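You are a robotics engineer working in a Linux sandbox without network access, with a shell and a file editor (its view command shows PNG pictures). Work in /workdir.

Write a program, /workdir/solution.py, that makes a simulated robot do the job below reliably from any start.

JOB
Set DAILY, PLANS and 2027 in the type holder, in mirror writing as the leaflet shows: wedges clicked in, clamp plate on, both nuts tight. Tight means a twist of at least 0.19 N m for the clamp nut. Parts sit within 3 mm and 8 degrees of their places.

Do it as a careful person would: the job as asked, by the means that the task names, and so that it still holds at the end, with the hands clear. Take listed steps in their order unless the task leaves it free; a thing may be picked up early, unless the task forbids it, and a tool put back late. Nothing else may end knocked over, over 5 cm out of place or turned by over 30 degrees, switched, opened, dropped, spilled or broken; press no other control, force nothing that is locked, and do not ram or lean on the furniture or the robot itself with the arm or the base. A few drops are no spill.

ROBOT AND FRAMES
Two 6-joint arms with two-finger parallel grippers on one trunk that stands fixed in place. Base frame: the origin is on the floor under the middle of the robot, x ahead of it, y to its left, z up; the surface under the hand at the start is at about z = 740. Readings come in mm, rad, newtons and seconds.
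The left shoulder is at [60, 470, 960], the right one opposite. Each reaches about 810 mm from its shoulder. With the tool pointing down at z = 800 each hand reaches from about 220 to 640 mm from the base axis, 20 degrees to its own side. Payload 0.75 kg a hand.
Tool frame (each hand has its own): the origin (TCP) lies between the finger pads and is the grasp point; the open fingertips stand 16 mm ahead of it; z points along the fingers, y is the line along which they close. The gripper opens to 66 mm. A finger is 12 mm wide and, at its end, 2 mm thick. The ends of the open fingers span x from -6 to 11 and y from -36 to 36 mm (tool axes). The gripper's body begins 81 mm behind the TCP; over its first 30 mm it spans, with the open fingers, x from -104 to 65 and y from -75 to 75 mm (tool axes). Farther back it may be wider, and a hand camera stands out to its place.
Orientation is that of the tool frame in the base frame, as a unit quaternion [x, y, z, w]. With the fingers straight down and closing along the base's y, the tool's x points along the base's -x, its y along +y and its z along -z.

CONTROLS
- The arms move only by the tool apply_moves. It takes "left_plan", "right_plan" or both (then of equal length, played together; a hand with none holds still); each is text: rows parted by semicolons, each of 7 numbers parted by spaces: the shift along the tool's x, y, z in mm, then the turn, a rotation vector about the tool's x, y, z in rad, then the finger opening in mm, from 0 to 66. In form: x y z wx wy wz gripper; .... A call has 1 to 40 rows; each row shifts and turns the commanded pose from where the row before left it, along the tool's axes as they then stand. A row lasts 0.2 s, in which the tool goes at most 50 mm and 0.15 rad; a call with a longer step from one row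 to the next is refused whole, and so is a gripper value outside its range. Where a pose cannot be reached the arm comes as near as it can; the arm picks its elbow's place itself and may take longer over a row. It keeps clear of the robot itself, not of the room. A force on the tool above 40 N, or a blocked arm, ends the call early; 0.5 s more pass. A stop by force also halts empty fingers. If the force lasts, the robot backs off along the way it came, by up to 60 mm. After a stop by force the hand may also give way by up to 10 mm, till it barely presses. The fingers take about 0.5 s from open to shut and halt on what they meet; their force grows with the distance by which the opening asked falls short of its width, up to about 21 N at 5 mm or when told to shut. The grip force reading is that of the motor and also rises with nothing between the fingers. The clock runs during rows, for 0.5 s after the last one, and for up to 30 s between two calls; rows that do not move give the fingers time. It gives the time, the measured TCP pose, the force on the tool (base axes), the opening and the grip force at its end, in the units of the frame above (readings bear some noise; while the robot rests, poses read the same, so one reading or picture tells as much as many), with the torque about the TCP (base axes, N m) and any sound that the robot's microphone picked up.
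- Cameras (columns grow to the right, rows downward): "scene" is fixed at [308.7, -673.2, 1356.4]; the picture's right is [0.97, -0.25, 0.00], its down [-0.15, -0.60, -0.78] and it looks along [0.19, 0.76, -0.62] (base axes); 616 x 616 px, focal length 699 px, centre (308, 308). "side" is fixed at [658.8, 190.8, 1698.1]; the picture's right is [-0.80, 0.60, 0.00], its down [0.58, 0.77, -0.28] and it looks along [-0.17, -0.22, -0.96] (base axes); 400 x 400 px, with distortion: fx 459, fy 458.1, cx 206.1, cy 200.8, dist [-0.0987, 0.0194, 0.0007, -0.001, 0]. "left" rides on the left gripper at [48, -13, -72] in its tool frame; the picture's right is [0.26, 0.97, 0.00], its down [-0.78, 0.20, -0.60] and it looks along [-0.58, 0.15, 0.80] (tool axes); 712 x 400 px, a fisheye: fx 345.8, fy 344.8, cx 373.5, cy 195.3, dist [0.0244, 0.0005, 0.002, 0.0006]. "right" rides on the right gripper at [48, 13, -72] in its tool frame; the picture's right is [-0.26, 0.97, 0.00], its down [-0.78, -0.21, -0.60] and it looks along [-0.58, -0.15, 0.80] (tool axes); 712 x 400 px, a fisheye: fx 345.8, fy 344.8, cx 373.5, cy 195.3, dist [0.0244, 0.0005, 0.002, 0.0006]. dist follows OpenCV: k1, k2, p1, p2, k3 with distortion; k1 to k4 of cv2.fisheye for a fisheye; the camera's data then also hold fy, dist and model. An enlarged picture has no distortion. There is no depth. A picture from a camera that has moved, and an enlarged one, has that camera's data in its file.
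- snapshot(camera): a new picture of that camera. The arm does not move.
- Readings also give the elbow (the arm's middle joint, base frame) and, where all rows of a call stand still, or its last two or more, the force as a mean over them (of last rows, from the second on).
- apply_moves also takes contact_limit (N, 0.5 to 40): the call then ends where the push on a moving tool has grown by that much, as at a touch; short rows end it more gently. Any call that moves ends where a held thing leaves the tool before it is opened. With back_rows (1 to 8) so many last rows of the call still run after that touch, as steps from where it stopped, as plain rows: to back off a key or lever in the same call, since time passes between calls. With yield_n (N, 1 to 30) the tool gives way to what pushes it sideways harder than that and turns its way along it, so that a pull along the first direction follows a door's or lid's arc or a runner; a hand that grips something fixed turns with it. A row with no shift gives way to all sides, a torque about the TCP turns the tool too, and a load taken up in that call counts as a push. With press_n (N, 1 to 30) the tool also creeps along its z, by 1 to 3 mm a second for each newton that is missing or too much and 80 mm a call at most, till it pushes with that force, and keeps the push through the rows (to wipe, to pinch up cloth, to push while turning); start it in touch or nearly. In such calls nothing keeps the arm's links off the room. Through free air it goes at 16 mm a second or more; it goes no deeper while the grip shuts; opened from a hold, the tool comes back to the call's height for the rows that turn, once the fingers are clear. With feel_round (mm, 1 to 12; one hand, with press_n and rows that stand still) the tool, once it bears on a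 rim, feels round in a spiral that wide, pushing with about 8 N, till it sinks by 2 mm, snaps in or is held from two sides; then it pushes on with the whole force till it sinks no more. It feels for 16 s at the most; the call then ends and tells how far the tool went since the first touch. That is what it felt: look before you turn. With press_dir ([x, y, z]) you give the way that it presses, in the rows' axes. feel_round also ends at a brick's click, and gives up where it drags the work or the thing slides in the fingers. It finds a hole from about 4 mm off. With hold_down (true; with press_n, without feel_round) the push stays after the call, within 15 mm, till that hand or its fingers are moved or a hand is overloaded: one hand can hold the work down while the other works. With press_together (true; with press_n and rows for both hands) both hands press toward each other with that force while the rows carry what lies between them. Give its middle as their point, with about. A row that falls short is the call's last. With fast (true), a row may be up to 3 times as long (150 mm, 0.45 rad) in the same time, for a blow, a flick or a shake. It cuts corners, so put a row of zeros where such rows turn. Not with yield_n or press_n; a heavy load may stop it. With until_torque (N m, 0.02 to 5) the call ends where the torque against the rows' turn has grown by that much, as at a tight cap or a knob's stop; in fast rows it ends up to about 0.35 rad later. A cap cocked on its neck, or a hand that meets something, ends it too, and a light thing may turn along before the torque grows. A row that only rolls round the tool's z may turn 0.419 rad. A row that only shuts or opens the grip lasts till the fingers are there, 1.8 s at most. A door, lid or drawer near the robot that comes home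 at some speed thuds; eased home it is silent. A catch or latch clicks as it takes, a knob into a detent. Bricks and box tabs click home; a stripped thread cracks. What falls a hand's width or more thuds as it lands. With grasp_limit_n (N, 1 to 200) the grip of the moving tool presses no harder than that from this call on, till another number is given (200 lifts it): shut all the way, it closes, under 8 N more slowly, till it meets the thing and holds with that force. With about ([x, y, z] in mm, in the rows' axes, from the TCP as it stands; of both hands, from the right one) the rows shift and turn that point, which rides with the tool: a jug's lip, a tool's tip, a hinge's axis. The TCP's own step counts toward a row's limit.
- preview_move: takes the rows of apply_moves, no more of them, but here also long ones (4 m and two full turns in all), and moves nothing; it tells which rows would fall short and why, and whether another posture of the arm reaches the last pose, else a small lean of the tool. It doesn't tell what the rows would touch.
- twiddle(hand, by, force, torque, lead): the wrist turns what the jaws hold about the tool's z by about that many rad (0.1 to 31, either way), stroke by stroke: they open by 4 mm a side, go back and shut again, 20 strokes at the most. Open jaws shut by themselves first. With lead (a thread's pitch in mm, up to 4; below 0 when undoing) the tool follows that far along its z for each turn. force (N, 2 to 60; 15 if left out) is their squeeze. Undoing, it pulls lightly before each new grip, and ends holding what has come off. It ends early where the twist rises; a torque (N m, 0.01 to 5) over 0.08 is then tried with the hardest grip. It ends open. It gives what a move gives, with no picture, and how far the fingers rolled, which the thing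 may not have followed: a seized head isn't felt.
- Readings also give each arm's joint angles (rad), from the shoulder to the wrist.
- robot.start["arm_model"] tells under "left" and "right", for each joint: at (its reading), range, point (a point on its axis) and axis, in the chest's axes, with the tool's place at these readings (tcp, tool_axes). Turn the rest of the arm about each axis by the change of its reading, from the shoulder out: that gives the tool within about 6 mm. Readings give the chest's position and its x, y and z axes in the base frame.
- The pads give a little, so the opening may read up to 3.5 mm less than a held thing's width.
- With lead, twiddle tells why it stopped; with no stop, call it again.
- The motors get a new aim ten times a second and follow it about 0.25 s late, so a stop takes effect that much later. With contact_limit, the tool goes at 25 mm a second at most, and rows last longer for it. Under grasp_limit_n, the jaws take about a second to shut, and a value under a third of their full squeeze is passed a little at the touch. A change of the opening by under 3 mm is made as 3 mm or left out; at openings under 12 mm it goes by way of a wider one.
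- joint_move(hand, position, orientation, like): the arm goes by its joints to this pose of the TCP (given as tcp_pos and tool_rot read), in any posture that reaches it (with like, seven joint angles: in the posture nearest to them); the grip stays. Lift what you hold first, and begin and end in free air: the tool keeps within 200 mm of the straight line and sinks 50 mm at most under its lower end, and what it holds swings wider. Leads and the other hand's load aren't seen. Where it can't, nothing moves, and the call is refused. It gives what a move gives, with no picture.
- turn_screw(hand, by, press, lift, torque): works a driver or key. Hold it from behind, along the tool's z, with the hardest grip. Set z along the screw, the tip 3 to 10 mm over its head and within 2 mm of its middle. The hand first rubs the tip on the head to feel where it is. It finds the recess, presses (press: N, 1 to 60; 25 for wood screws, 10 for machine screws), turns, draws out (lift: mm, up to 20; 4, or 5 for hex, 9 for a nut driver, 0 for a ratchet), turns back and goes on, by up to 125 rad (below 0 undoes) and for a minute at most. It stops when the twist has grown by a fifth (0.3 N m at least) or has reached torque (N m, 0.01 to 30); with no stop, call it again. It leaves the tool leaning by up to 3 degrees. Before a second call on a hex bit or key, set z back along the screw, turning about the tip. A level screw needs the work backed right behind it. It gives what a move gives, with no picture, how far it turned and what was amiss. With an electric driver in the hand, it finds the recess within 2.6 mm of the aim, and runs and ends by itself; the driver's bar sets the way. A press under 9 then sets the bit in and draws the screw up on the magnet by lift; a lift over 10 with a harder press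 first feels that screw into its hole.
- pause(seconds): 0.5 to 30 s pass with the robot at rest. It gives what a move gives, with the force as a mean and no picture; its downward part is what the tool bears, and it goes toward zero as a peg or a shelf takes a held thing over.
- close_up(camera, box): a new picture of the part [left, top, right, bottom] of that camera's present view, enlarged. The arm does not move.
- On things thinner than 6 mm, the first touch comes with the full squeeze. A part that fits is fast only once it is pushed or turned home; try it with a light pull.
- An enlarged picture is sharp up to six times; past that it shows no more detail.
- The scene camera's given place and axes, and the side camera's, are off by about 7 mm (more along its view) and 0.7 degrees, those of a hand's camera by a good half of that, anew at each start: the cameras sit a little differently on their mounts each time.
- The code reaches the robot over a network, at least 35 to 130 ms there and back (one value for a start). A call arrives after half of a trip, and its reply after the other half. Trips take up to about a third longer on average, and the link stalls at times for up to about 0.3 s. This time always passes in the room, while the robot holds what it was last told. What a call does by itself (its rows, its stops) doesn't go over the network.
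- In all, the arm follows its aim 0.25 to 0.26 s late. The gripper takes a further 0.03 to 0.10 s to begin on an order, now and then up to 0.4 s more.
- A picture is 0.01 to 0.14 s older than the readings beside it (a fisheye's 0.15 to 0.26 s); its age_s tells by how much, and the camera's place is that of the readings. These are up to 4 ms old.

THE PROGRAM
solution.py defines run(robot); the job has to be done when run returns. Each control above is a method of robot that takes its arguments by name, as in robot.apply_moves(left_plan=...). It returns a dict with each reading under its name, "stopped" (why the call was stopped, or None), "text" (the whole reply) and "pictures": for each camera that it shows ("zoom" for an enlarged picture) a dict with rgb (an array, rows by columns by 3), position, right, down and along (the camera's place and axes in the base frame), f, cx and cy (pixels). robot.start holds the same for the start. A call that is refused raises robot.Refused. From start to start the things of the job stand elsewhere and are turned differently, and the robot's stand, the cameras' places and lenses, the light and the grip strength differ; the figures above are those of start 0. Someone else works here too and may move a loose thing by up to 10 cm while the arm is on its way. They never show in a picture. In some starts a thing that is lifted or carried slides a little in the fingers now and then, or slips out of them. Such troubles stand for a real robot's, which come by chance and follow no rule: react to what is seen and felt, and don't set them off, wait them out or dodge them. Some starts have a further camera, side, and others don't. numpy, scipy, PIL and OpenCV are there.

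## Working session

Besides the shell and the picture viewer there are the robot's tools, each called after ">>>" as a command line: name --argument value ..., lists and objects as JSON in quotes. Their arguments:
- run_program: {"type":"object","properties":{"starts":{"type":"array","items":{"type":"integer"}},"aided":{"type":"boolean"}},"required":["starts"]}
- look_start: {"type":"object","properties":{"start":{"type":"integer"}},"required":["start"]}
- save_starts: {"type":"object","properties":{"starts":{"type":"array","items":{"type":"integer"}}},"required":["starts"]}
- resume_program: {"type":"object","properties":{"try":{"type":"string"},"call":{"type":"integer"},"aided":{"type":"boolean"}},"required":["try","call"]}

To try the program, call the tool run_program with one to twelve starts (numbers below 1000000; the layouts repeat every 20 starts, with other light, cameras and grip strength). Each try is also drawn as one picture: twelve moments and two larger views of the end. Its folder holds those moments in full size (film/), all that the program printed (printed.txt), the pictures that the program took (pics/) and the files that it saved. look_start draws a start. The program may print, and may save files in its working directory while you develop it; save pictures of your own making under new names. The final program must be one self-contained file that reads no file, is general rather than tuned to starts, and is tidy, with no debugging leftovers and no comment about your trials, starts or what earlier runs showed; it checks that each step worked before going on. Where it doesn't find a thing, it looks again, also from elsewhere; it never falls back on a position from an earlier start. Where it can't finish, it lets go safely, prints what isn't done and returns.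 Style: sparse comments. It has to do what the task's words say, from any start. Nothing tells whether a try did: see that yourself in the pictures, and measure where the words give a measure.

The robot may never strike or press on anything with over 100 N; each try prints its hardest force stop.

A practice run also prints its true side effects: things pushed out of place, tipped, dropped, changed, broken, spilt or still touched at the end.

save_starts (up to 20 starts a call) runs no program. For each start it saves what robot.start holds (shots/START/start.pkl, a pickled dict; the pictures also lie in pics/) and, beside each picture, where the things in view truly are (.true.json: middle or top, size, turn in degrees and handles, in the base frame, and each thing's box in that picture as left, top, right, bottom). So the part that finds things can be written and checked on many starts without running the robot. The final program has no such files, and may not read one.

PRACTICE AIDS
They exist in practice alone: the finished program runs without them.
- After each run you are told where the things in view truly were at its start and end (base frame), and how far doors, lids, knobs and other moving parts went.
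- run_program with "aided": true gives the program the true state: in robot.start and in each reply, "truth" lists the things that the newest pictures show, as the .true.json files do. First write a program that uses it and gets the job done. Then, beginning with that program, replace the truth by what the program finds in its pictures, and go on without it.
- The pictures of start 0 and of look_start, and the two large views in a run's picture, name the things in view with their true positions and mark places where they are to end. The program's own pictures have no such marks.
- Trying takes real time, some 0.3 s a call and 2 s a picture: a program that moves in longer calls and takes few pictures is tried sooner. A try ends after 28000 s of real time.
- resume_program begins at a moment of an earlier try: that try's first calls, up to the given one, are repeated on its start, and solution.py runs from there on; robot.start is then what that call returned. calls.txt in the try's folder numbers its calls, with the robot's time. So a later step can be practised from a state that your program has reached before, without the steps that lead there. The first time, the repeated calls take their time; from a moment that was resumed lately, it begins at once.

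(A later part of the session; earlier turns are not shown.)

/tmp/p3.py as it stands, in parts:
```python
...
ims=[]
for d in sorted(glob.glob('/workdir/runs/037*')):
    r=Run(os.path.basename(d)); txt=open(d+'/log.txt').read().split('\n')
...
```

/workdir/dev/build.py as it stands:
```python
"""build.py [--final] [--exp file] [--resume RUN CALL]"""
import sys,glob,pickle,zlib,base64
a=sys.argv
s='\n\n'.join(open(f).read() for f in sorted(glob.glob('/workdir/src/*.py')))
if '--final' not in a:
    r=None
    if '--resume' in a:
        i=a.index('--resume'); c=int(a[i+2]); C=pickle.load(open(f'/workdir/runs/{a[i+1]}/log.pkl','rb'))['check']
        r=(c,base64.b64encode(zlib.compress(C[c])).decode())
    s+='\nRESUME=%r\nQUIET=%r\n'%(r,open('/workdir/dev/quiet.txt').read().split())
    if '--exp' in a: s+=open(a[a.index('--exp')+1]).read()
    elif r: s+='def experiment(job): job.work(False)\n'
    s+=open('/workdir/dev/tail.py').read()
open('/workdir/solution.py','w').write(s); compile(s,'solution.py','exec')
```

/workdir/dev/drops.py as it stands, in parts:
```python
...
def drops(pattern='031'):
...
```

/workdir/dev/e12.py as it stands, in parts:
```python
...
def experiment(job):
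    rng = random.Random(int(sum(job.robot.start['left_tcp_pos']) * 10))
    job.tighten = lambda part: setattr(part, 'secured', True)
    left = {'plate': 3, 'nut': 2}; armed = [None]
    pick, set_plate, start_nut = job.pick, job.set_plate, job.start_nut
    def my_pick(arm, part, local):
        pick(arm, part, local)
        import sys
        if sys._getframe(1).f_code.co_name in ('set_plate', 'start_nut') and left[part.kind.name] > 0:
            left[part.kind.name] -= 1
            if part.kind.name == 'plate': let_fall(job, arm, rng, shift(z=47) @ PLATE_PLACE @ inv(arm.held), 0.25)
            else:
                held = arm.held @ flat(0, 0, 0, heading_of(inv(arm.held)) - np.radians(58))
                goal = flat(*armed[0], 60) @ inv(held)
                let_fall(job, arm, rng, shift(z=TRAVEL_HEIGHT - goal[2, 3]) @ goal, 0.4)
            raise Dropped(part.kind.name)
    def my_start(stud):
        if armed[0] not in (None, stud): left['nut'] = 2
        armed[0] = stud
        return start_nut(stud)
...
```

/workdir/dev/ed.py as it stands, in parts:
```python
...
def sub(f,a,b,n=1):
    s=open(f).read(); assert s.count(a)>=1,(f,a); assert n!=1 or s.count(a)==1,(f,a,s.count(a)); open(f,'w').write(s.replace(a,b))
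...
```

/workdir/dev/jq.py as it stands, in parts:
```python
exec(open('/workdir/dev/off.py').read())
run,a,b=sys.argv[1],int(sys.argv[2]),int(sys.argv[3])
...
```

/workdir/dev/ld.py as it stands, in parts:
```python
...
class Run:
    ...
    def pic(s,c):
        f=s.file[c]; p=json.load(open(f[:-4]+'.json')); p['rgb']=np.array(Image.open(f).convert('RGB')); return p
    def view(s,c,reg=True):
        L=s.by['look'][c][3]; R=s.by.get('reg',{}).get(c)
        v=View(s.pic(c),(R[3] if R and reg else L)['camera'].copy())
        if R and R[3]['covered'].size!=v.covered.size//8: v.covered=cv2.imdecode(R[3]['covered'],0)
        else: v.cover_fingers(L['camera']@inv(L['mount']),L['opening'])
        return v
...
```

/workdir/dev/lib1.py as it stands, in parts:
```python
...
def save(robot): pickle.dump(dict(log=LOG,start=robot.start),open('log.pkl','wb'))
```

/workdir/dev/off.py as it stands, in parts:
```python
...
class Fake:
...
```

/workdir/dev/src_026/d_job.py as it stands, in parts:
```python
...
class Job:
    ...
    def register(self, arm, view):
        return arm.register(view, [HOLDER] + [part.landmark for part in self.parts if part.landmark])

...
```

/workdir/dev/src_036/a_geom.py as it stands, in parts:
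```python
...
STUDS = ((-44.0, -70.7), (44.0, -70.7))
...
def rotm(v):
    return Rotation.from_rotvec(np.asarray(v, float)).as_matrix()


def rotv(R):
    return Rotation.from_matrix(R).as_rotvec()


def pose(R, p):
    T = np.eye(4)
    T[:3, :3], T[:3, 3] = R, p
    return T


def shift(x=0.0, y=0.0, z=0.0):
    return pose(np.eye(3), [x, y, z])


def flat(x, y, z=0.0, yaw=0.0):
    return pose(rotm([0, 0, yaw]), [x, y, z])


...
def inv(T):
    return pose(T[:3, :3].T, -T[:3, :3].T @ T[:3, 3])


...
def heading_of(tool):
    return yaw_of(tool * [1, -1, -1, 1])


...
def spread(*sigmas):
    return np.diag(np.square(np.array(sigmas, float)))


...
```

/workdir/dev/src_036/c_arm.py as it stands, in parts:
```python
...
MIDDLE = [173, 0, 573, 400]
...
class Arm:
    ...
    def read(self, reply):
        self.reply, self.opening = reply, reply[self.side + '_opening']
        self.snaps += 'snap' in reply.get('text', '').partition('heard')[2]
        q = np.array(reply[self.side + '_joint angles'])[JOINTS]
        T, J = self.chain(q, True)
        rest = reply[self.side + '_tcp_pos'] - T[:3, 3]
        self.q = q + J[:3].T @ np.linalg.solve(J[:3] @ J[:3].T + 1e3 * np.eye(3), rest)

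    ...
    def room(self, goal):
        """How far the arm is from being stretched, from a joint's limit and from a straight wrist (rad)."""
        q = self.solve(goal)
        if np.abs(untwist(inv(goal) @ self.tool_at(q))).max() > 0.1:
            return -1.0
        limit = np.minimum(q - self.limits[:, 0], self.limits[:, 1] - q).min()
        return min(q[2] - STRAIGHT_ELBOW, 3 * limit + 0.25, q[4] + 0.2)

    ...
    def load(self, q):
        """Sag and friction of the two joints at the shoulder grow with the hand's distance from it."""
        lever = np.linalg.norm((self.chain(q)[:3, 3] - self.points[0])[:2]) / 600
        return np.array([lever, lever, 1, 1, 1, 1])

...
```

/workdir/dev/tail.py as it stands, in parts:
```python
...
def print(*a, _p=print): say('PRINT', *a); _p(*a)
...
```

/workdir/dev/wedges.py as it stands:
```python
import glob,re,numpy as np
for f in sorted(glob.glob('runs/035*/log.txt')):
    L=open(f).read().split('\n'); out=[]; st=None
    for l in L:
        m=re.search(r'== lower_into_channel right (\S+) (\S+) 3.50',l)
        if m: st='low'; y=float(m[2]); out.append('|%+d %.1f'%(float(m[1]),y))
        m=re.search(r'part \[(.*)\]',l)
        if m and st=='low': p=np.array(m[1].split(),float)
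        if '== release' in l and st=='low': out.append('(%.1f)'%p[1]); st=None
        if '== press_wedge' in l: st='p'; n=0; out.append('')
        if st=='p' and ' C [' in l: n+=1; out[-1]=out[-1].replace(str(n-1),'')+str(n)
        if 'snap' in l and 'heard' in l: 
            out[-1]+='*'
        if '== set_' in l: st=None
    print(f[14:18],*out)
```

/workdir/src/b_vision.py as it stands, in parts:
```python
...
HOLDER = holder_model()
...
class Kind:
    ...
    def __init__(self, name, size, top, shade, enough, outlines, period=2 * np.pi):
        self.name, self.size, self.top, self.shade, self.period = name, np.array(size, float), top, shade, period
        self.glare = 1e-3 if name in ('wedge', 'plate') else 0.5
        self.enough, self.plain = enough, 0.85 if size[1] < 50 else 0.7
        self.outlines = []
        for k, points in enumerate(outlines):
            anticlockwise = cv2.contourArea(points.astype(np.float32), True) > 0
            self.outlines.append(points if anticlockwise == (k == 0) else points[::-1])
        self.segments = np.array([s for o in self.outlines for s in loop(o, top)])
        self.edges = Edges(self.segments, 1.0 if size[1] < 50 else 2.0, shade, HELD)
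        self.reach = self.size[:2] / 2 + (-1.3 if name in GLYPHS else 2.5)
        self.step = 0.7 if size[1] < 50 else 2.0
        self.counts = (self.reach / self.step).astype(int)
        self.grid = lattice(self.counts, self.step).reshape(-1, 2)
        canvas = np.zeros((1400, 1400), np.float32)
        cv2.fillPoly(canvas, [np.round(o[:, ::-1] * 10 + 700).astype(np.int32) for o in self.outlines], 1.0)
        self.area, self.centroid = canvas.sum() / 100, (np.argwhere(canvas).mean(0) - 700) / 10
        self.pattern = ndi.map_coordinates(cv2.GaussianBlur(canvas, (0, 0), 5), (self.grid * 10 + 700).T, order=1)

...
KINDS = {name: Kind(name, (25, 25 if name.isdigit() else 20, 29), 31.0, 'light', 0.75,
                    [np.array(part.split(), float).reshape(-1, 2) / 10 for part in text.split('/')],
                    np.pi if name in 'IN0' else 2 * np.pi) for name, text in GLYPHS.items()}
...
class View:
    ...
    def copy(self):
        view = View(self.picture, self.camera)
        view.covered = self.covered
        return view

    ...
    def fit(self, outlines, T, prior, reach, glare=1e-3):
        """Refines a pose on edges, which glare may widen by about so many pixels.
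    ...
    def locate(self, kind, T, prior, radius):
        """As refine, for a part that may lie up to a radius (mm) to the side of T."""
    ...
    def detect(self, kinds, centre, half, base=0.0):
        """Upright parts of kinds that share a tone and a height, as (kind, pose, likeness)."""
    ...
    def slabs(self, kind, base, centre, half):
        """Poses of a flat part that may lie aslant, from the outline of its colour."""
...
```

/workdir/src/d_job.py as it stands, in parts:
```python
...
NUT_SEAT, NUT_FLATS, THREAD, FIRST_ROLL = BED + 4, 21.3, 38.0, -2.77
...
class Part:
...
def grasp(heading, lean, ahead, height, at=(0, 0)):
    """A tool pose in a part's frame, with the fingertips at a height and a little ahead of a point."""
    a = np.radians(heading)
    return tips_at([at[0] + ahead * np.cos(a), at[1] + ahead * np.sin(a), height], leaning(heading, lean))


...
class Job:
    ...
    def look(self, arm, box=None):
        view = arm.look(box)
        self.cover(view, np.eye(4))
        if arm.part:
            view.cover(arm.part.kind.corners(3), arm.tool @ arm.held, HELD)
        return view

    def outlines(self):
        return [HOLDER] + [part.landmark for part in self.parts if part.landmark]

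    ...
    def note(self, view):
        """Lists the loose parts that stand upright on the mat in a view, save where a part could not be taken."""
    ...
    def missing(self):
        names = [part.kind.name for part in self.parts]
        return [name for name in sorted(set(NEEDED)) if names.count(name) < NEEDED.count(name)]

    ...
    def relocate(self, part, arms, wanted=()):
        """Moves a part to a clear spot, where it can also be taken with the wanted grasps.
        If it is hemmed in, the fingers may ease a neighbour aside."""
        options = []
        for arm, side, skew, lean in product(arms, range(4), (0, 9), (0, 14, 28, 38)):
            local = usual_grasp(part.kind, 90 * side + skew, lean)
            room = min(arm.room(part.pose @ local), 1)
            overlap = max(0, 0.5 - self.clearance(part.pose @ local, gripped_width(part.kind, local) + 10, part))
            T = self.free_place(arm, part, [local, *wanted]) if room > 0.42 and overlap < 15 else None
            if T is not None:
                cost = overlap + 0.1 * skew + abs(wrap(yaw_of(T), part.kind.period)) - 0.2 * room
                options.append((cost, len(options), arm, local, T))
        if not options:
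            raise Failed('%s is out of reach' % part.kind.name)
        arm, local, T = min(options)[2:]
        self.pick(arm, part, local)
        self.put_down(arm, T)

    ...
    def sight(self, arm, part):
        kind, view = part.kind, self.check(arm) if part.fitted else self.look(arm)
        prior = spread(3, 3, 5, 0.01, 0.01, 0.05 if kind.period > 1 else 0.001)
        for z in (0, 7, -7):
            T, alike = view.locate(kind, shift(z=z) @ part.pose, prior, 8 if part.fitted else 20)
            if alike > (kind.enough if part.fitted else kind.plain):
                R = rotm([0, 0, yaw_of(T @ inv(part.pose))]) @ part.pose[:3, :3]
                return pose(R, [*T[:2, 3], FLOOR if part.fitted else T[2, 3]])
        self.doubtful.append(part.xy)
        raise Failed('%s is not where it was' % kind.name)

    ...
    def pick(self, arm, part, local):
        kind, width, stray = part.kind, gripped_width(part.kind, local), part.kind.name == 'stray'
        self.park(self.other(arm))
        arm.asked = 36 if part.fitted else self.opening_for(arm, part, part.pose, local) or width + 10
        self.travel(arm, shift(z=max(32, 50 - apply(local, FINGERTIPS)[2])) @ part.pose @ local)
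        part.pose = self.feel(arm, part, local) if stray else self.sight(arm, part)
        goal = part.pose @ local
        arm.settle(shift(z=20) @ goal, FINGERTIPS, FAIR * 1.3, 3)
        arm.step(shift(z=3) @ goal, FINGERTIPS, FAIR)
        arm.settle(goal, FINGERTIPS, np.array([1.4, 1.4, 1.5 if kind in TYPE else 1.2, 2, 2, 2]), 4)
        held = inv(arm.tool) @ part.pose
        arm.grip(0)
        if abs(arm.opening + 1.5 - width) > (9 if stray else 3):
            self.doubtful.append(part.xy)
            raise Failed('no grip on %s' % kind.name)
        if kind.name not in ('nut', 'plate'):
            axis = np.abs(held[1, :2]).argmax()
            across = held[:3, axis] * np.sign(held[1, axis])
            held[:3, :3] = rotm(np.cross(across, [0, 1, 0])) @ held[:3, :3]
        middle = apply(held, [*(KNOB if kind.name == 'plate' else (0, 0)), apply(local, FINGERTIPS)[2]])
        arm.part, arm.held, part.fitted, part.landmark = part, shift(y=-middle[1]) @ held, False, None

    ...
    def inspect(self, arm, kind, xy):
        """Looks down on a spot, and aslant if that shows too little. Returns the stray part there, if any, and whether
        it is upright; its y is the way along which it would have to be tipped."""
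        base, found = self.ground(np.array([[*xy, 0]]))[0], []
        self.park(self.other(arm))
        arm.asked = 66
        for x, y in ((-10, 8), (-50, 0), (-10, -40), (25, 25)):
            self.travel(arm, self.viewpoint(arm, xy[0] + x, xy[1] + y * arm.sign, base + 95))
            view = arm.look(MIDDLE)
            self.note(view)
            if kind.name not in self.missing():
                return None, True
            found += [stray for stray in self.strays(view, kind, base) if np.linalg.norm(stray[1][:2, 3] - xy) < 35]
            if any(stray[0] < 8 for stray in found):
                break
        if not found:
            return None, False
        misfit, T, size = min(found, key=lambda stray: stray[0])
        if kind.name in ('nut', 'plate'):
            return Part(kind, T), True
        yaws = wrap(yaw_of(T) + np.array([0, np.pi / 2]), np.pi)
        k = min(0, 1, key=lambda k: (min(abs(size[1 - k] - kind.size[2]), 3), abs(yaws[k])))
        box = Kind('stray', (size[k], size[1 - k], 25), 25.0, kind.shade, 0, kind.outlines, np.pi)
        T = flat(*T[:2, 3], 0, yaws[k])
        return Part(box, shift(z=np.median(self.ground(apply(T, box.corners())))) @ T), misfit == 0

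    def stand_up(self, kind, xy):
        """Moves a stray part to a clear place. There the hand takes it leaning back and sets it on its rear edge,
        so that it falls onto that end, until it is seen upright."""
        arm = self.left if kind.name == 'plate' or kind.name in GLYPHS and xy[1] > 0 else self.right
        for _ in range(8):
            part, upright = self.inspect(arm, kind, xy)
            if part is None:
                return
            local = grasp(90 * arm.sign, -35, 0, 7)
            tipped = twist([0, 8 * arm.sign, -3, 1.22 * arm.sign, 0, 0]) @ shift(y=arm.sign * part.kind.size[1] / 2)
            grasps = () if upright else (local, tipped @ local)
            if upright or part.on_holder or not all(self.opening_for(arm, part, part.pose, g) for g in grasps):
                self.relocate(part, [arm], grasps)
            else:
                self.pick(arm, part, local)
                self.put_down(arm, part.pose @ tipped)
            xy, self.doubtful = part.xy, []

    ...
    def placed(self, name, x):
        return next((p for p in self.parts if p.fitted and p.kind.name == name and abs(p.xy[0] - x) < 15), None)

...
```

```bash
cd /workdir && cat > /tmp/p4.py <<'EOF'
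exec(open('/workdir/dev/drops.py').read())
K=KINDS['nut']; K.plain=0.3
for s,c0,c1 in ((2027,1188,1260),(2032,875,945),(2033,847,920),(2031,789,835)):
    r=Run('037_start%d'%s); print(s)
    for c in [k for k in sorted(r.by['look']) if c0<k<c1 and r.by['look'][k][3]['box']==MIDDLE]:
        v=r.view(c); out=[]
        for base in (0,16,32):
            out+=['%d %s %.2f'%(base,T[:3,3],a) for _,T,a in v.detect([K],v.camera[:2,3],150,base) if a<0.95 or abs(T[1,3])<100]
        if out: print('  ',c,v.camera[:3,3],*out)
EOF
python3 /tmp/p4.py | cut -c1-260; grep -n -E "== (rescue|inspect|relocate|pick)|PRINT|det plate" runs/037_start2035/log.txt | tail -12 | cut -c1-140; grep -n -E "== (rescue|inspect|relocate|pick)|PRINT|det nut|grip r" runs/037_start2031/log.txt | tail -12 | cut -c1-140
```

```text
2027
   1198 [  0.6 201.2 250.6] 0 [-24.6  63.1  -0.3] 0.53
   1208 [   1.5 -194.3  254.2] 0 [-51.5 -52.3   2.1] 0.60 16 [-48.2 -58.1  18.1] 0.73
   1216 [ 158.5 -171.0  252.7] 16 [ 20.2 -62.0  15.0] 0.63 32 [ 29.4 -70.8  30.8] 0.62
   1228 [ 84.6 -97.6 252.7] 0 [-12.6   1.8   1.6] 0.41 0 [38.4  2.7 -1.7] 0.56 16 [-56.8 -67.9  16.6] 0.76 32 [-47.7 -71.0  32.2] 0.92
   1236 [ 81.2 104.3 251.5] 0 [ 39.0 -28.4   0.2] 0.57
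2032
   885 [ -5.7 200.7 242.5] 0 [-23.5  63.0  -0.4] 0.61
   895 [  -6.0 -198.0  251.4] 0 [-33.0 -58.6  -0.8] 0.52 16 [-32.6 -64.8  17.9] 0.70 32 [-30.7 -73.5  31.2] 0.82 32 [  -5.6 -127.9   29.8] 0.78
   899 [ 121.3 -223.1  252.5] 32 [  11.7 -131.0   30.1] 0.76
   913 [  4.5 -38.5 253.6] 32 [  -5.9 -105.5   29.9] 0.78
   915 [ 76.1 -98.1 250.9] 32 [   6.8 -114.9   30.6] 0.63
   929 [ -92.8 -217.3  253.8] 32 [ -16.1 -129.9   30.2] 0.78
   937 [131.6 -83.1 251.6] 32 [  10.4 -111.1   31.3] 0.82
2033
   871 [ 133.3 -226.2  254.6] 0 [  24.0 -104.8    2.7] 0.89 32 [  36.0 -118.4   29.1] 0.92
   885 [ 16.7 -39.5 256.7] 32 [  27.4 -103.8   31.5] 0.59
2031
   799 [ -1.3 198.4 247.4] 0 [-26.1  62.5  -1.7] 0.55
   809 [   2.0 -194.4  251.3] 0 [-51.0 -54.7   0.5] 0.60 16 [-46.5 -61.6  17.7] 0.78 32 [-43.5 -72.5  34.7] 0.95
   813 [ 129.1 -220.5  249.8] 32 [ 146.3 -182.6   29.9] 0.77
   815 [ 164.3 -298.0  250.0] 32 [ 151.8 -194.2   30.1] 0.73
   817 [ 163.4 -168.0  250.7] 32 [ 150.5 -173.7   20.1] 0.92
   827 [ 14.1 -36.5 250.8] 0 [-55.9 -78.7   2.7] 0.52 16 [-47.6 -73.7  24.9] 0.86 32 [-44.3 -71.7  36.2] 0.87
1275: 723 == inspect left plate
1282: 725 == relocate plate [<<run_path>.Arm object at 0x7fa1897aee90>] ()
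1284: 725 PRINT T: plate is out of reach
1394: 796 == rescue plate
1416: 796 == inspect left plate
1423: 798 == relocate plate [<<run_path>.Arm object at 0x7fa1897aee90>] ()
1425: 798 PRINT T: plate is out of reach
1534: 869 == rescue plate
1556: 869 == inspect left plate
1563: 871 == relocate plate [<<run_path>.Arm object at 0x7fa1897aee90>] ()
1565: 871 PRINT T: plate is out of reach
1569: 875 PRINT Not done: putting the plate on, tightening the nuts
1714: 992   det nut [ 149.5 -173.7    0.7] 0 0.99
1778:1038 == rescue nut
1780:1038   det nut [-43.6 -73.4  35.2] 0 0.93
1781:1038   det nut [-47.2 -73.8  24.9] -0 0.85
1782:1038   det nut [-44.1 -71.9  36.3] -0 0.86
1785:1038 == inspect right nut
1791:1042   det nut [-43.6 -71.8  39.5] -0 0.96
1792:1042 == relocate nut [<<run_path>.Arm object at 0x7fe6541be660>] ()
1794:1042 == pick right nut
1802:1049   grip r 0 21.30 32.90 [-44.8 -68.0  43.8]
1806:1050 PRINT T: stopped in row 5 (right hand): the held thing left the tool;
1810:1055 PRINT Not done: tightening the nuts
```

```bash
cd /workdir && cat > /tmp/t5.py <<'EOF'
exec(open('dev/ed.py').read())
sub(V,"""        self.glare = 1e-3 if name in ('wedge', 'plate') else 0.5
""","""        self.glare = 1e-3 if name in ('wedge', 'plate') else 0.5
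        self.round_grip = name in ('nut', 'plate')
""")
sub(J,"""        options = []
        for arm, side, skew, lean in product(arms, range(4), (0, 9), (0, 14, 28, 38)):
""","""        options, skews = [], (0, 22, 45, 68) if part.kind.round_grip else (0, 9)
        for arm, side, skew, lean in product(arms, range(4), skews, (0, 14, 28, 38)):
""")
sub(J,"cost = overlap + 0.1 * skew + abs(","cost = overlap + 0.9 * (skew > 0) + abs(")
sub(J,"        if kind.name not in ('nut', 'plate'):\n            axis","        if not kind.round_grip:\n            axis")
sub(J,"        if kind.name in ('nut', 'plate'):\n            return Part","        if kind.round_grip:\n            return Part")
sub(J,"""        for z in (0, 7, -7):
            T, alike = view.locate(kind, shift(z=z) @ part.pose, prior, 8 if part.fitted else 20)
            if alike > (kind.enough if part.fitted else kind.plain):
""","""        radius, least = (8, kind.enough) if part.fitted else (8, 0.4) if part.on_holder else (20, kind.plain)
        for z in (0, 7, -7):
            T, alike = view.locate(kind, shift(z=z) @ part.pose, prior, radius)
            if alike > least:
""")
sub(J,"""            view = arm.look(MIDDLE)
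            self.note(view)
            if kind.name not in self.missing():
""","""            view = self.look(arm, MIDDLE)
            if base > 0:
                arm.register(view, self.outlines())
            self.note(view)
            if kind.name not in self.missing():
""")
sub(J,"""            if part is None:
                return
            local = grasp(90""","""            if part is None or self.caught_by_stud(part):
                return
            local = grasp(90""")
sub(J,"""    def stand_up(self, kind, xy):""","""    def caught_by_stud(self, part):
        \"\"\"Lists a nut that has dropped right onto a stud as fitted.\"\"\"
        for stud in STUDS if part.kind.name == 'nut' and self.placed('plate', 0) else ():
            if np.linalg.norm(part.xy - stud) < 3.5 and not self.placed('nut', stud[0]):
                part.pose, part.fitted = flat(*stud, NUT_SEAT + 3.5), True
                self.parts.append(part)
        return part.fitted

    def stand_up(self, kind, xy):""")
EOF
python3 /tmp/t5.py; cat > /tmp/p5.py <<'EOF'
exec(open('/workdir/dev/drops.py').read())
for s,c in ((2031,1042),(2026,947),(2029,1060),(2035,725)):
    r=Run('037_start%d'%s); k=max(k for k in r.by['look'] if k<=c); v=r.view(k); L=r.by['look'][k][3]
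    print(s,k,v.fit([HOLDER],np.eye(4),spread(4,4,4,.02,.02,.02),30)[2:], v.camera[:3,3])
    if s==2035: print([(T[:3,3],np.degrees(rotv(T[:3,:3]))) for T in v.slabs(KINDS['plate'],31,v.camera[:2,3],150)])
EOF
python3 /tmp/p5.py; grep -n "def on_holder" -A2 src/d_job.py
```

```text
2031 1042 (221, np.float64(0.30952380952380953)) [-40.7 -70.4 234.7]
2026 947 (238, np.float64(0.29024390243902437)) [ 15.7 -68.3 227.1]
2029 1060 (127, np.float64(0.27136752136752135)) [ -29.9 -124.8  229.6]
2035 725 (274, np.float64(0.28842105263157897)) [ -2.3 -34.9 218.9]
[(array([ -0.5, -36.0,  38.1]), array([ 14.3,  13.5, -89.6]))]
28:    def on_holder(self):
29-        return (np.abs(self.xy) - 14 < HALF_SIZE).all()
30-
```

```bash
cd /workdir && sed -i 's/(8, 0.4) if part.on_holder/(12, 0.4) if part.on_holder/' src/d_job.py && cat > /tmp/p6.py <<'EOF'
exec(open('/workdir/dev/off.py').read())
r=Run('037_start2035'); start=pickle.load(open(sorted(glob.glob('/workdir/shots/*/start.pkl'))[0],'rb'))
job=Job(Fake(start)); L=r.by['look'][725][3]; job.left.state=L['state'].copy(); job.left.q=L['q'].copy()
class Done(Exception): pass
def pick(arm,part,local): print('   pick',np.degrees(heading_of(local)).round(), 'room %.2f'%arm.room(part.pose@local)); raise Done
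job.pick=pick
for p,rv in (([-0.5,-36,38.1],[14.3,13.5,-89.6]),([0,-56.7,41],[0,0,-90]),([5,-50,36],[-10,-10,-85]),([20,-20,31],[0,0,-75])):
    t=time.time()
    try: job.relocate(Part(KINDS['plate'],pose(rotm(np.radians(rv)),p)),[job.left])
    except (Done,Failed) as e: print(p,repr(e),'%.1fs'%(time.time()-t))
EOF
python3 /tmp/p6.py
```

```text
   pick 45.0 room 0.55
[-0.5, -36, 38.1] Done() 0.4s
   pick 0.0 room 0.52
[0, -56.7, 41] Done() 0.4s
   pick 0.0 room 0.84
[5, -50, 36] Done() 0.4s
   pick 0.0 room 0.83
[20, -20, 31] Done() 0.4s
```

```bash
cd /workdir && python3 - <<'EOF'
s=open('dev/e12.py').read()
s=s.replace("    job.tighten = lambda part: setattr(part, 'secured', True)\n","")
s=s.replace("left = {'plate': 3, 'nut': 2}","left = {'plate': 2, 'nut': 1}").replace("left['nut'] = 2","left['nut'] = 1")
s=s.replace("inv(arm.held), 0.25)","inv(arm.held), 0.45)").replace("@ goal, 0.4)","@ goal, 0.55)")
open('dev/e12.py','w').write(s)
EOF
python3 dev/build.py --exp dev/e12.py && awk 'length>120{print FILENAME":"FNR": "length}' src/*.py
```

```text
(no output)
```

>>> run_program --starts '[2036,2037,2038,2039,2040,2041,2042,2043]' --aided true

```text
start 2036: the program ran to its end; ended at 2135 s after 1192 calls; force stops 0; side effects: none; picture: runs/038_start2036/film.png
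truly, at the start (base frame, mm): type holder middle [485.0, 0.0, 769.0], turned -90.0 degrees; letter y block middle [440.0, -208.0, 764.0], turned -90.0 degrees; letter l block middle [440.0, 266.0, 764.0], turned -90.0 degrees; letter i block middle [505.0, -324.0, 764.0], turned -90.0 degrees; letter a block middle [505.0, 150.0, 764.0], turned -90.0 degrees; letter d block middle [440.0, -324.0, 764.0], turned -90.0 degrees; letter s block middle [440.0, 150.0, 764.0], turned -90.0 degrees; letter n block middle [505.0, -208.0, 764.0], turned -90.0 degrees; letter a block middle [505.0, 266.0, 764.0], turned -90.0 degrees; letter l block middle [440.0, -150.0, 764.0], turned -90.0 degrees; letter p block middle [440.0, 324.0, 764.0], turned -90.0 degrees; figure seven block middle [505.0, -266.0, 764.0], turned -90.0 degrees; figure two block middle [505.0, 208.0, 764.0], turned -90.0 degrees; figure zero block middle [440.0, -266.0, 764.0], turned -90.0 degrees; figure two block middle [440.0, 208.0, 764.0], turned -90.0 degrees; clamp plate middle [606.0, 220.0, 757.0], turned 0.0 degrees
truly, at the end (base frame, mm): type holder middle [483.0, 1.0, 769.0], turned -91.0 degrees; letter y block middle [529.0, 70.0, 776.0], turned -91.0 degrees; letter l block middle [483.0, 11.0, 776.0], turned -91.0 degrees; letter i block middle [529.0, 31.0, 776.0], turned -91.0 degrees; letter a block middle [528.0, 11.0, 776.0], turned -91.0 degrees; letter d block middle [528.0, -9.0, 776.0], turned -91.0 degrees; letter s block middle [484.0, 71.0, 776.0], turned -91.0 degrees; letter n block middle [484.0, 51.0, 776.0], turned -91.0 degrees; letter a block middle [483.0, 31.0, 776.0], turned -91.0 degrees; letter l block middle [529.0, 51.0, 776.0], turned -91.0 degrees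; letter p block middle [483.0, -9.0, 776.0], turned -91.0 degrees; figure seven block middle [439.0, 69.0, 776.0], turned -91.0 degrees; figure two block middle [438.0, 44.0, 776.0], turned -91.0 degrees; figure zero block middle [439.0, 19.0, 776.0], turned -91.0 degrees; figure two block middle [438.0, -5.0, 776.0], turned -91.0 degrees; clamp plate middle [483.0, -56.0, 785.0], turned -91.0 degrees
T: stopped in row 14 (right hand): the held thing left the tool
T: stopped in row 5 (right hand): the held thing left the tool;
T: plate is not where it was
dropped plate
dropped plate
T: stopped in row 7 (right hand): the held thing left the tool;
dropped nut
ALL DONE
calls 1192 real 2962 cpu 106

start 2037: the program ran to its end; ended at 1661 s after 973 calls; force stops 0; side effects: none; picture: runs/038_start2037/film.png
truly, at the start (base frame, mm): type holder middle [473.0, -9.0, 769.0], turned -91.0 degrees; letter y block middle [426.0, -217.0, 764.0], turned -91.0 degrees; letter l block middle [432.0, 257.0, 764.0], turned -91.0 degrees; letter i block middle [489.0, -334.0, 764.0], turned -91.0 degrees; letter a block middle [495.0, 140.0, 764.0], turned -91.0 degrees; letter d block middle [424.0, -333.0, 764.0], turned -91.0 degrees; letter s block middle [430.0, 141.0, 764.0], turned -91.0 degrees; letter n block middle [491.0, -218.0, 764.0], turned -91.0 degrees; letter a block middle [497.0, 256.0, 764.0], turned -91.0 degrees; letter l block middle [426.0, -159.0, 764.0], turned -91.0 degrees; letter p block middle [432.0, 315.0, 764.0], turned -91.0 degrees; figure seven block middle [490.0, -276.0, 764.0], turned -91.0 degrees; figure two block middle [496.0, 198.0, 764.0], turned -91.0 degrees; figure zero block middle [425.0,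 -275.0, 764.0], turned -91.0 degrees; figure two block middle [431.0, 199.0, 764.0], turned -91.0 degrees; clamp plate middle [597.0, 209.0, 757.0], turned -1.0 degrees
truly, at the end (base frame, mm): type holder middle [474.0, -7.0, 769.0], turned -91.0 degrees; letter y block middle [520.0, 62.0, 776.0], turned -91.0 degrees; letter l block middle [474.0, 3.0, 776.0], turned -91.0 degrees; letter i block middle [520.0, 23.0, 776.0], turned -91.0 degrees; letter a block middle [519.0, 3.0, 776.0], turned -91.0 degrees; letter d block middle [519.0, -17.0, 776.0], turned -91.0 degrees; letter s block middle [475.0, 63.0, 776.0], turned -91.0 degrees; letter n block middle [475.0, 43.0, 776.0], turned -91.0 degrees; letter a block middle [475.0, 23.0, 776.0], turned -91.0 degrees; letter l block middle [520.0, 43.0, 776.0], turned -91.0 degrees; letter p block middle [474.0, -17.0, 776.0], turned -91.0 degrees; figure seven block middle [430.0, 61.0, 776.0], turned -91.0 degrees; figure two block middle [429.0, -14.0, 776.0], turned -91.0 degrees; figure zero block middle [429.0, 11.0, 776.0], turned -91.0 degrees; figure two block middle [430.0, 36.0, 776.0], turned -91.0 degrees; clamp plate middle [473.0, -63.0, 785.0], turned -91.0 degrees
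T: L is not where it was
dropped plate
dropped plate
dropped nut
T: nut not found
T: nut not found
T: nut not found
Not done: tightening the nuts
calls 973 real 2340 cpu 113

start 2038: the program ran to its end; ended at 2041 s after 1196 calls; force stops 0; side effects: none; picture: runs/038_start2038/film.png
truly, at the start (base frame, mm): type holder middle [477.0, -13.0, 769.0], turned -92.0 degrees; letter y block middle [425.0, -219.0, 764.0], turned -92.0 degrees; letter l block middle [441.0, 255.0, 764.0], turned -92.0 degrees; letter i block middle [487.0, -337.0, 764.0], turned -92.0 degrees; letter a block middle [502.0, 137.0, 764.0], turned -92.0 degrees; letter d block middle [422.0, -335.0, 764.0], turned -92.0 degrees; letter s block middle [437.0, 139.0, 764.0], turned -92.0 degrees; letter n block middle [490.0, -221.0, 764.0], turned -92.0 degrees; letter a block middle [506.0, 252.0, 764.0], turned -92.0 degrees; letter l block middle [427.0, -161.0, 764.0], turned -92.0 degrees; letter p block middle [443.0, 313.0, 764.0], turned -92.0 degrees; figure seven block middle [489.0, -279.0, 764.0], turned -92.0 degrees; figure two block middle [504.0, 194.0, 764.0], turned -92.0 degrees; figure zero block middle [424.0, -277.0, 764.0], turned -92.0 degrees; figure two block middle [439.0, 197.0, 764.0], turned -92.0 degrees; clamp plate middle [606.0, 203.0, 757.0], turned -2.0 degrees
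truly, at the end (base frame, mm): type holder middle [474.0, -13.0, 769.0], turned -94.0 degrees; letter y block middle [524.0, 54.0, 776.0], turned -94.0 degrees; letter l block middle [475.0, -2.0, 776.0], turned -93.0 degrees; letter i block middle [521.0, 15.0, 776.0], turned -94.0 degrees; letter a block middle [520.0, -5.0, 776.0], turned -94.0 degrees; letter d block middle [519.0, -25.0, 776.0], turned -94.0 degrees; letter s block middle [478.0, 57.0, 776.0], turned -93.0 degrees; letter n block middle [478.0, 37.0, 776.0], turned -93.0 degrees; letter a block middle [477.0, 17.0, 776.0], turned -93.0 degrees; letter l block middle [523.0, 34.0, 776.0], turned -94.0 degrees; letter p block middle [474.0, -22.0, 776.0], turned -93.0 degrees; figure seven block middle [434.0, 57.0, 776.0], turned -94.0 degrees; figure two block middle [429.0, -17.0, 776.0], turned -94.0 degrees; figure zero block middle [431.0, 8.0, 776.0], turned -94.0 degrees; figure two block middle [432.0, 33.0, 776.0], turned -94.0 degrees; clamp plate middle [472.0, -70.0, 785.0], turned -94.0 degrees
T: stopped in row 5 (right hand): the held thing left the tool;
T: stopped in row 6 (left hand): the held thing left the tool; 
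T: stopped in row 7 (left hand): the held thing left the tool; 
dropped plate
dropped plate
dropped nut
dropped nut
ALL DONE
calls 1196 real 2918 cpu 98

start 2039: the program ran to its end; ended at 2603 s after 1454 calls; force stops 0; side effects: none; picture: runs/038_start2039/film.png
truly, at the start (base frame, mm): type holder middle [473.0, -2.0, 769.0], turned -90.0 degrees; letter y block middle [429.0, -211.0, 764.0], turned -90.0 degrees; letter l block middle [427.0, 263.0, 764.0], turned -90.0 degrees; letter i block middle [494.0, -326.0, 764.0], turned -90.0 degrees; letter a block middle [492.0, 148.0, 764.0], turned -90.0 degrees; letter d block middle [429.0, -327.0, 764.0], turned -90.0 degrees; letter s block middle [427.0, 147.0, 764.0], turned -90.0 degrees; letter n block middle [494.0, -210.0, 764.0], turned -90.0 degrees; letter a block middle [492.0, 264.0, 764.0], turned -90.0 degrees; letter l block middle [428.0, -153.0, 764.0], turned -90.0 degrees; letter p block middle [426.0, 321.0, 764.0], turned -90.0 degrees; figure seven block middle [494.0, -268.0, 764.0], turned -90.0 degrees; figure two block middle [492.0, 206.0, 764.0], turned -90.0 degrees; figure zero block middle [429.0, -269.0, 764.0], turned -90.0 degrees; figure two block middle [427.0, 205.0, 764.0], turned -90.0 degrees; clamp plate middle [593.0, 218.0, 757.0], turned 0.0 degrees
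truly, at the end (base frame, mm): type holder middle [472.0, -2.0, 769.0], turned -90.0 degrees; letter y block middle [517.0, 68.0, 776.0], turned -90.0 degrees; letter l block middle [471.0, 8.0, 776.0], turned -90.0 degrees; letter i block middle [517.0, 28.0, 776.0], turned 90.0 degrees; letter a block middle [517.0, 9.0, 776.0], turned -90.0 degrees; letter d block middle [517.0, -11.0, 776.0], turned -90.0 degrees; letter s block middle [472.0, 68.0, 776.0], turned -90.0 degrees; letter n block middle [472.0, 48.0, 776.0], turned -90.0 degrees; letter a block middle [471.0, 28.0, 776.0], turned -90.0 degrees; letter l block middle [517.0, 48.0, 776.0], turned -90.0 degrees; letter p block middle [472.0, -11.0, 776.0], turned -90.0 degrees; figure seven block middle [427.0, 66.0, 776.0], turned -90.0 degrees; figure two block middle [426.0, 41.0, 776.0], turned -90.0 degrees; figure zero block middle [427.0, 16.0, 776.0], turned -90.0 degrees; figure two block middle [426.0, -9.0, 776.0], turned -90.0 degrees; clamp plate middle [472.0, -59.0, 785.0], turned -90.0 degrees
T: stopped in row 13 (right hand): the held thing left the tool
T: stopped in row 5 (right hand): the held thing left the tool;
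dropped plate
dropped plate
dropped nut
dropped nut
T: nut not found
T: nut not found
T: nut not found
Not done: tightening the nuts
calls 1454 real 3585 cpu 175

start 2040: the program ran to its end; ended at 1961 s after 1154 calls; force stops 0; side effects: none; picture: runs/038_start2040/film.png
truly, at the start (base frame, mm): type holder middle [485.0, 0.0, 769.0], turned -90.0 degrees; letter y block middle [440.0, -208.0, 764.0], turned -90.0 degrees; letter l block middle [440.0, 266.0, 764.0], turned -90.0 degrees; letter i block middle [505.0, -324.0, 764.0], turned -90.0 degrees; letter a block middle [505.0, 150.0, 764.0], turned -90.0 degrees; letter d block middle [440.0, -324.0, 764.0], turned -90.0 degrees; letter s block middle [440.0, 150.0, 764.0], turned -90.0 degrees; letter n block middle [505.0, -208.0, 764.0], turned -90.0 degrees; letter a block middle [505.0, 266.0, 764.0], turned -90.0 degrees; letter l block middle [440.0, -150.0, 764.0], turned -90.0 degrees; letter p block middle [440.0, 324.0, 764.0], turned -90.0 degrees; figure seven block middle [505.0, -266.0, 764.0], turned -90.0 degrees; figure two block middle [505.0, 208.0, 764.0], turned -90.0 degrees; figure zero block middle [440.0, -266.0, 764.0], turned -90.0 degrees; figure two block middle [440.0, 208.0, 764.0], turned -90.0 degrees; clamp plate middle [606.0, 220.0, 757.0], turned 0.0 degrees
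truly, at the end (base frame, mm): type holder middle [487.0, 4.0, 769.0], turned -88.0 degrees; letter y block middle [529.0, 75.0, 776.0], turned -88.0 degrees; letter l block middle [486.0, 14.0, 776.0], turned -88.0 degrees; letter i block middle [531.0, 35.0, 776.0], turned -88.0 degrees; letter a block middle [531.0, 15.0, 776.0], turned -88.0 degrees; letter d block middle [532.0, -4.0, 776.0], turned -88.0 degrees; letter s block middle [485.0, 74.0, 776.0], turned -88.0 degrees; letter n block middle [485.0, 54.0, 776.0], turned -88.0 degrees; letter a block middle [485.0, 34.0, 776.0], turned -88.0 degrees; letter l block middle [530.0, 55.0, 776.0], turned -88.0 degrees; letter p block middle [487.0, -6.0, 776.0], turned -88.0 degrees; figure seven block middle [440.0, 70.0, 776.0], turned -88.0 degrees; figure two block middle [440.0, 45.0, 776.0], turned -88.0 degrees; figure zero block middle [441.0, 20.0, 776.0], turned -88.0 degrees; figure two block middle [442.0, -5.0, 776.0], turned -88.0 degrees; clamp plate middle [489.0, -54.0, 785.0], turned -89.0 degrees
dropped plate
dropped plate
dropped nut
dropped nut
ALL DONE
calls 1154 real 2821 cpu 87

start 2041: the program ran to its end; ended at 1998 s after 1162 calls; force stops 0; side effects: none; picture: runs/038_start2041/film.png
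truly, at the start (base frame, mm): type holder middle [485.0, 0.0, 769.0], turned -90.0 degrees; letter y block middle [440.0, -208.0, 764.0], turned -90.0 degrees; letter l block middle [440.0, 266.0, 764.0], turned -90.0 degrees; letter i block middle [505.0, -324.0, 764.0], turned -90.0 degrees; letter a block middle [505.0, 150.0, 764.0], turned -90.0 degrees; letter d block middle [440.0, -324.0, 764.0], turned -90.0 degrees; letter s block middle [440.0, 150.0, 764.0], turned -90.0 degrees; letter n block middle [505.0, -208.0, 764.0], turned -90.0 degrees; letter a block middle [505.0, 266.0, 764.0], turned -90.0 degrees; letter l block middle [440.0, -150.0, 764.0], turned -90.0 degrees; letter p block middle [440.0, 324.0, 764.0], turned -90.0 degrees; figure seven block middle [505.0, -266.0, 764.0], turned -90.0 degrees; figure two block middle [505.0, 208.0, 764.0], turned -90.0 degrees; figure zero block middle [440.0, -266.0, 764.0], turned -90.0 degrees; figure two block middle [440.0, 208.0, 764.0], turned -90.0 degrees; clamp plate middle [606.0, 220.0, 757.0], turned 0.0 degrees
truly, at the end (base frame, mm): type holder middle [484.0, 1.0, 769.0], turned -91.0 degrees; letter y block middle [530.0, 70.0, 776.0], turned -91.0 degrees; letter l block middle [484.0, 11.0, 776.0], turned -91.0 degrees; letter i block middle [530.0, 31.0, 776.0], turned -91.0 degrees; letter a block middle [529.0, 11.0, 776.0], turned -91.0 degrees; letter d block middle [529.0, -9.0, 776.0], turned -91.0 degrees; letter s block middle [485.0, 71.0, 776.0], turned -91.0 degrees; letter n block middle [485.0, 51.0, 776.0], turned -91.0 degrees; letter a block middle [485.0, 31.0, 776.0], turned -91.0 degrees; letter l block middle [530.0, 50.0, 776.0], turned -91.0 degrees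; letter p block middle [484.0, -9.0, 776.0], turned -91.0 degrees; figure seven block middle [440.0, 69.0, 776.0], turned -91.0 degrees; figure two block middle [439.0, -6.0, 776.0], turned -91.0 degrees; figure zero block middle [440.0, 19.0, 776.0], turned -91.0 degrees; figure two block middle [439.0, 44.0, 776.0], turned -91.0 degrees; clamp plate middle [484.0, -57.0, 785.0], turned -91.0 degrees
T: the wedge of 2027 did not click in
dropped plate
dropped plate
dropped nut
dropped nut
ALL DONE
calls 1162 real 2810 cpu 80

start 2042: the program ran to its end; ended at 2053 s after 1154 calls; force stops 0; side effects: none; picture: runs/038_start2042/film.png
truly, at the start (base frame, mm): type holder middle [477.0, 6.0, 769.0], turned -91.0 degrees; letter y block middle [428.0, -201.0, 764.0], turned -91.0 degrees; letter l block middle [437.0, 273.0, 764.0], turned -91.0 degrees; letter i block middle [491.0, -318.0, 764.0], turned -91.0 degrees; letter a block middle [500.0, 156.0, 764.0], turned -91.0 degrees; letter d block middle [426.0, -317.0, 764.0], turned -91.0 degrees; letter s block middle [435.0, 157.0, 764.0], turned -91.0 degrees; letter n block middle [493.0, -202.0, 764.0], turned -91.0 degrees; letter a block middle [502.0, 272.0, 764.0], turned -91.0 degrees; letter l block middle [430.0, -143.0, 764.0], turned -91.0 degrees; letter p block middle [438.0, 331.0, 764.0], turned -91.0 degrees; figure seven block middle [492.0, -260.0, 764.0], turned -91.0 degrees; figure two block middle [501.0, 214.0, 764.0], turned -91.0 degrees; figure zero block middle [427.0, -259.0, 764.0], turned -91.0 degrees; figure two block middle [436.0, 215.0, 764.0], turned -91.0 degrees; clamp plate middle [602.0, 224.0, 757.0], turned -1.0 degrees
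truly, at the end (base frame, mm): type holder middle [476.0, 7.0, 769.0], turned -92.0 degrees; letter y block middle [523.0, 76.0, 776.0], turned -92.0 degrees; letter l block middle [476.0, 17.0, 776.0], turned -92.0 degrees; letter i block middle [522.0, 36.0, 776.0], turned -92.0 degrees; letter a block middle [521.0, 16.0, 776.0], turned -92.0 degrees; letter d block middle [521.0, -4.0, 776.0], turned -92.0 degrees; letter s block middle [478.0, 77.0, 776.0], turned -92.0 degrees; letter n block middle [478.0, 57.0, 776.0], turned -92.0 degrees; letter a block middle [477.0, 37.0, 776.0], turned -92.0 degrees; letter l block middle [523.0, 56.0, 776.0], turned -92.0 degrees; letter p block middle [476.0, -3.0, 776.0], turned -92.0 degrees; figure seven block middle [433.0, 76.0, 776.0], turned -92.0 degrees; figure two block middle [432.0, 51.0, 776.0], turned -92.0 degrees; figure zero block middle [432.0, 26.0, 776.0], turned -92.0 degrees; figure two block middle [431.0, 1.0, 776.0], turned -92.0 degrees; clamp plate middle [475.0, -49.0, 785.0], turned -92.0 degrees
T: stopped in row 7 (left hand): the held thing left the tool; 
dropped plate
dropped plate
dropped nut
dropped nut
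ALL DONE
calls 1154 real 2843 cpu 93

start 2043: the program ran to its end; ended at 2006 s after 1171 calls; force stops 0; side effects: none; picture: runs/038_start2043/film.png
truly, at the start (base frame, mm): type holder middle [485.0, 0.0, 769.0], turned -90.0 degrees; letter y block middle [440.0, -208.0, 764.0], turned -90.0 degrees; letter l block middle [440.0, 266.0, 764.0], turned -90.0 degrees; letter i block middle [505.0, -324.0, 764.0], turned -90.0 degrees; letter a block middle [505.0, 150.0, 764.0], turned -90.0 degrees; letter d block middle [440.0, -324.0, 764.0], turned -90.0 degrees; letter s block middle [440.0, 150.0, 764.0], turned -90.0 degrees; letter n block middle [505.0, -208.0, 764.0], turned -90.0 degrees; letter a block middle [505.0, 266.0, 764.0], turned -90.0 degrees; letter l block middle [440.0, -150.0, 764.0], turned -90.0 degrees; letter p block middle [440.0, 324.0, 764.0], turned -90.0 degrees; figure seven block middle [505.0, -266.0, 764.0], turned -90.0 degrees; figure two block middle [505.0, 208.0, 764.0], turned -90.0 degrees; figure zero block middle [440.0, -266.0, 764.0], turned -90.0 degrees; figure two block middle [440.0, 208.0, 764.0], turned -90.0 degrees; clamp plate middle [606.0, 220.0, 757.0], turned 0.0 degrees
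truly, at the end (base frame, mm): type holder middle [484.0, 2.0, 769.0], turned -91.0 degrees; letter y block middle [529.0, 71.0, 776.0], turned -91.0 degrees; letter l block middle [484.0, 12.0, 776.0], turned -91.0 degrees; letter i block middle [529.0, 32.0, 776.0], turned -91.0 degrees; letter a block middle [529.0, 12.0, 776.0], turned -91.0 degrees; letter d block middle [529.0, -8.0, 776.0], turned -91.0 degrees; letter s block middle [485.0, 72.0, 776.0], turned -91.0 degrees; letter n block middle [484.0, 52.0, 776.0], turned -91.0 degrees; letter a block middle [484.0, 32.0, 776.0], turned -91.0 degrees; letter l block middle [530.0, 51.0, 776.0], turned -91.0 degrees; letter p block middle [484.0, -8.0, 776.0], turned -91.0 degrees; figure seven block middle [440.0, 70.0, 776.0], turned -91.0 degrees; figure two block middle [439.0, 45.0, 776.0], turned -91.0 degrees; figure zero block middle [439.0, 20.0, 776.0], turned -91.0 degrees; figure two block middle [438.0, -5.0, 776.0], turned -90.0 degrees; clamp plate middle [483.0, -55.0, 785.0], turned -91.0 degrees
dropped plate
dropped plate
dropped nut
dropped nut
T: nut not found
T: nut not found
T: nut not found
Not done: tightening the nuts
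calls 1171 real 2776 cpu 119
```

```bash
cd /workdir; sed -i 's/runs\/037\*/runs\/038*/' /tmp/p3.py && python3 /tmp/p3.py | grep T: | cut -c1-80; cp /tmp/m.png /tmp/m1.png; sed -i 's/runs\/035\*/runs\/03[78]*/' dev/wedges.py; python3 dev/wedges.py | cut -c1-150; cat > /tmp/p7.py <<'EOF'
exec(open('/workdir/dev/ld.py').read())
r=Run('038_start2039'); txt=open(r.dir+'/log.txt').read().split('\n')
cs=[int(l.split()[0]) for l in txt if ' fit I ' in l]; print(cs)
ims=[]
for c in (cs[0],cs[1],cs[-2],cs[-1]):
    ims.append(cv2.resize(r.pic(c)['rgb'][20:300,230:510],(420,420),interpolation=cv2.INTER_CUBIC))
a=np.array(Image.open('/tmp/m1.png')); b=np.hstack(ims); b=np.pad(b,((0,0),(0,a.shape[1]-b.shape[1]),(0,0)))
Image.fromarray(np.vstack([a,b])).save('/tmp/m.png')
EOF
python3 /tmp/p7.py
```

```text
2037 753 [-41.9 -70.6] [' T: nut not found', ' T: nut not found', ' T: nut not f
2039 1210 [ 43.3 -68.3] [' T: nut not found', ' T: nut not found', ' T: nut not 
2043 951 [ 44.1 -66.3] [' T: nut not found', ' T: nut not found', ' T: nut not f
2026 |+45 -30.7 (-32.1) *2 |+0 -30.9 (-31.6) *2 |-45 -31.7 (-31.7) *2
2027 |+45 -30.7 (-31.4) *2 |+0 -31.1 (-31.2) *2 |-45 -31.2 (-32.4) *3
2028 |+45 -30.8 (-31.3) *2 |+0 -30.9 (-31.4) *2 |-45 -31.1 (-32.1) *4
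2029 |+45 -30.7 (-31.3) *2 |+0 -30.8 (-31.1) *2 |-45 -31.1 (-31.1) *2
2030 |+45 -31.3 (-31.3) *3 |+0 -31.4 (-32.0) *2 |-45 -31.1 (-218.2) |-45 -31.1 (-32.5) *3
2031 |+45 -30.9 (-32.0) *2 |+0 -31.0 (-31.6) *2 |-45 -31.3 (-31.5) *2
2032 |+45 -30.9 (-30.5) *2 |+0 -31.1 (-32.0) *5 |-45 -31.2 (-31.9) *2
2033 |+45 -31.6 (-31.5) *2 |+0 -31.4 (-31.7) *2 |-45 -31.2 (-32.3) 5 *2
2034 |+45 -31.1 (-31.5) *2 |+0 -31.4 (-32.5) *2 |-45 -31.3 (-32.2) *2
2035 |+45 -30.8 (-31.4) *2 |+0 -30.9 (-32.0) *2 |-45 -31.3 (-32.2) *3
2036 |+45 -30.8 (-31.2) *2 |+0 -30.8 (-32.3) *2 |-45 -31.2 (-31.4) *2
2037 |+45 -30.9 (-31.8) *2 |+0 -30.9 (-31.2) *2 |-45 -31.0 (-31.8) *2
2038 |+45 -31.0 (-31.8) *2 |+0 -31.1 (-32.1) *2 |-45 -31.0 (-31.9) *2
2039 |+45 -30.9 (-31.6) *3 |+0 -31.1 (-31.5) *2 |-45 -31.3 (-31.4) 5 5 |-45 -31.3 (-30.8) 5 *2
2040 |+45 -31.2 (-31.7) *2 |+0 -31.1 (-32.4) *2 |-45 -31.3 (-31.9) *3
2041 |+45 -30.9 (-32.1) *3 |+0 -31.0 (-31.7) *2 |-45 -31.4 (-32.1) 5 5 |-45 -31.4 (-32.3) 5 5 *3
2042 |+45 -31.1 (-31.9) *2 |+0 -30.9 (-31.8) *2 |-45 -31.2 (-32.1) *3
2043 |+45 -30.8 (-31.6) *2 |+0 -30.9 (-31.7) *2 |-45 -31.1 (-31.9) *2
[71, 311, 317, 321, 333, 388, 388]
```

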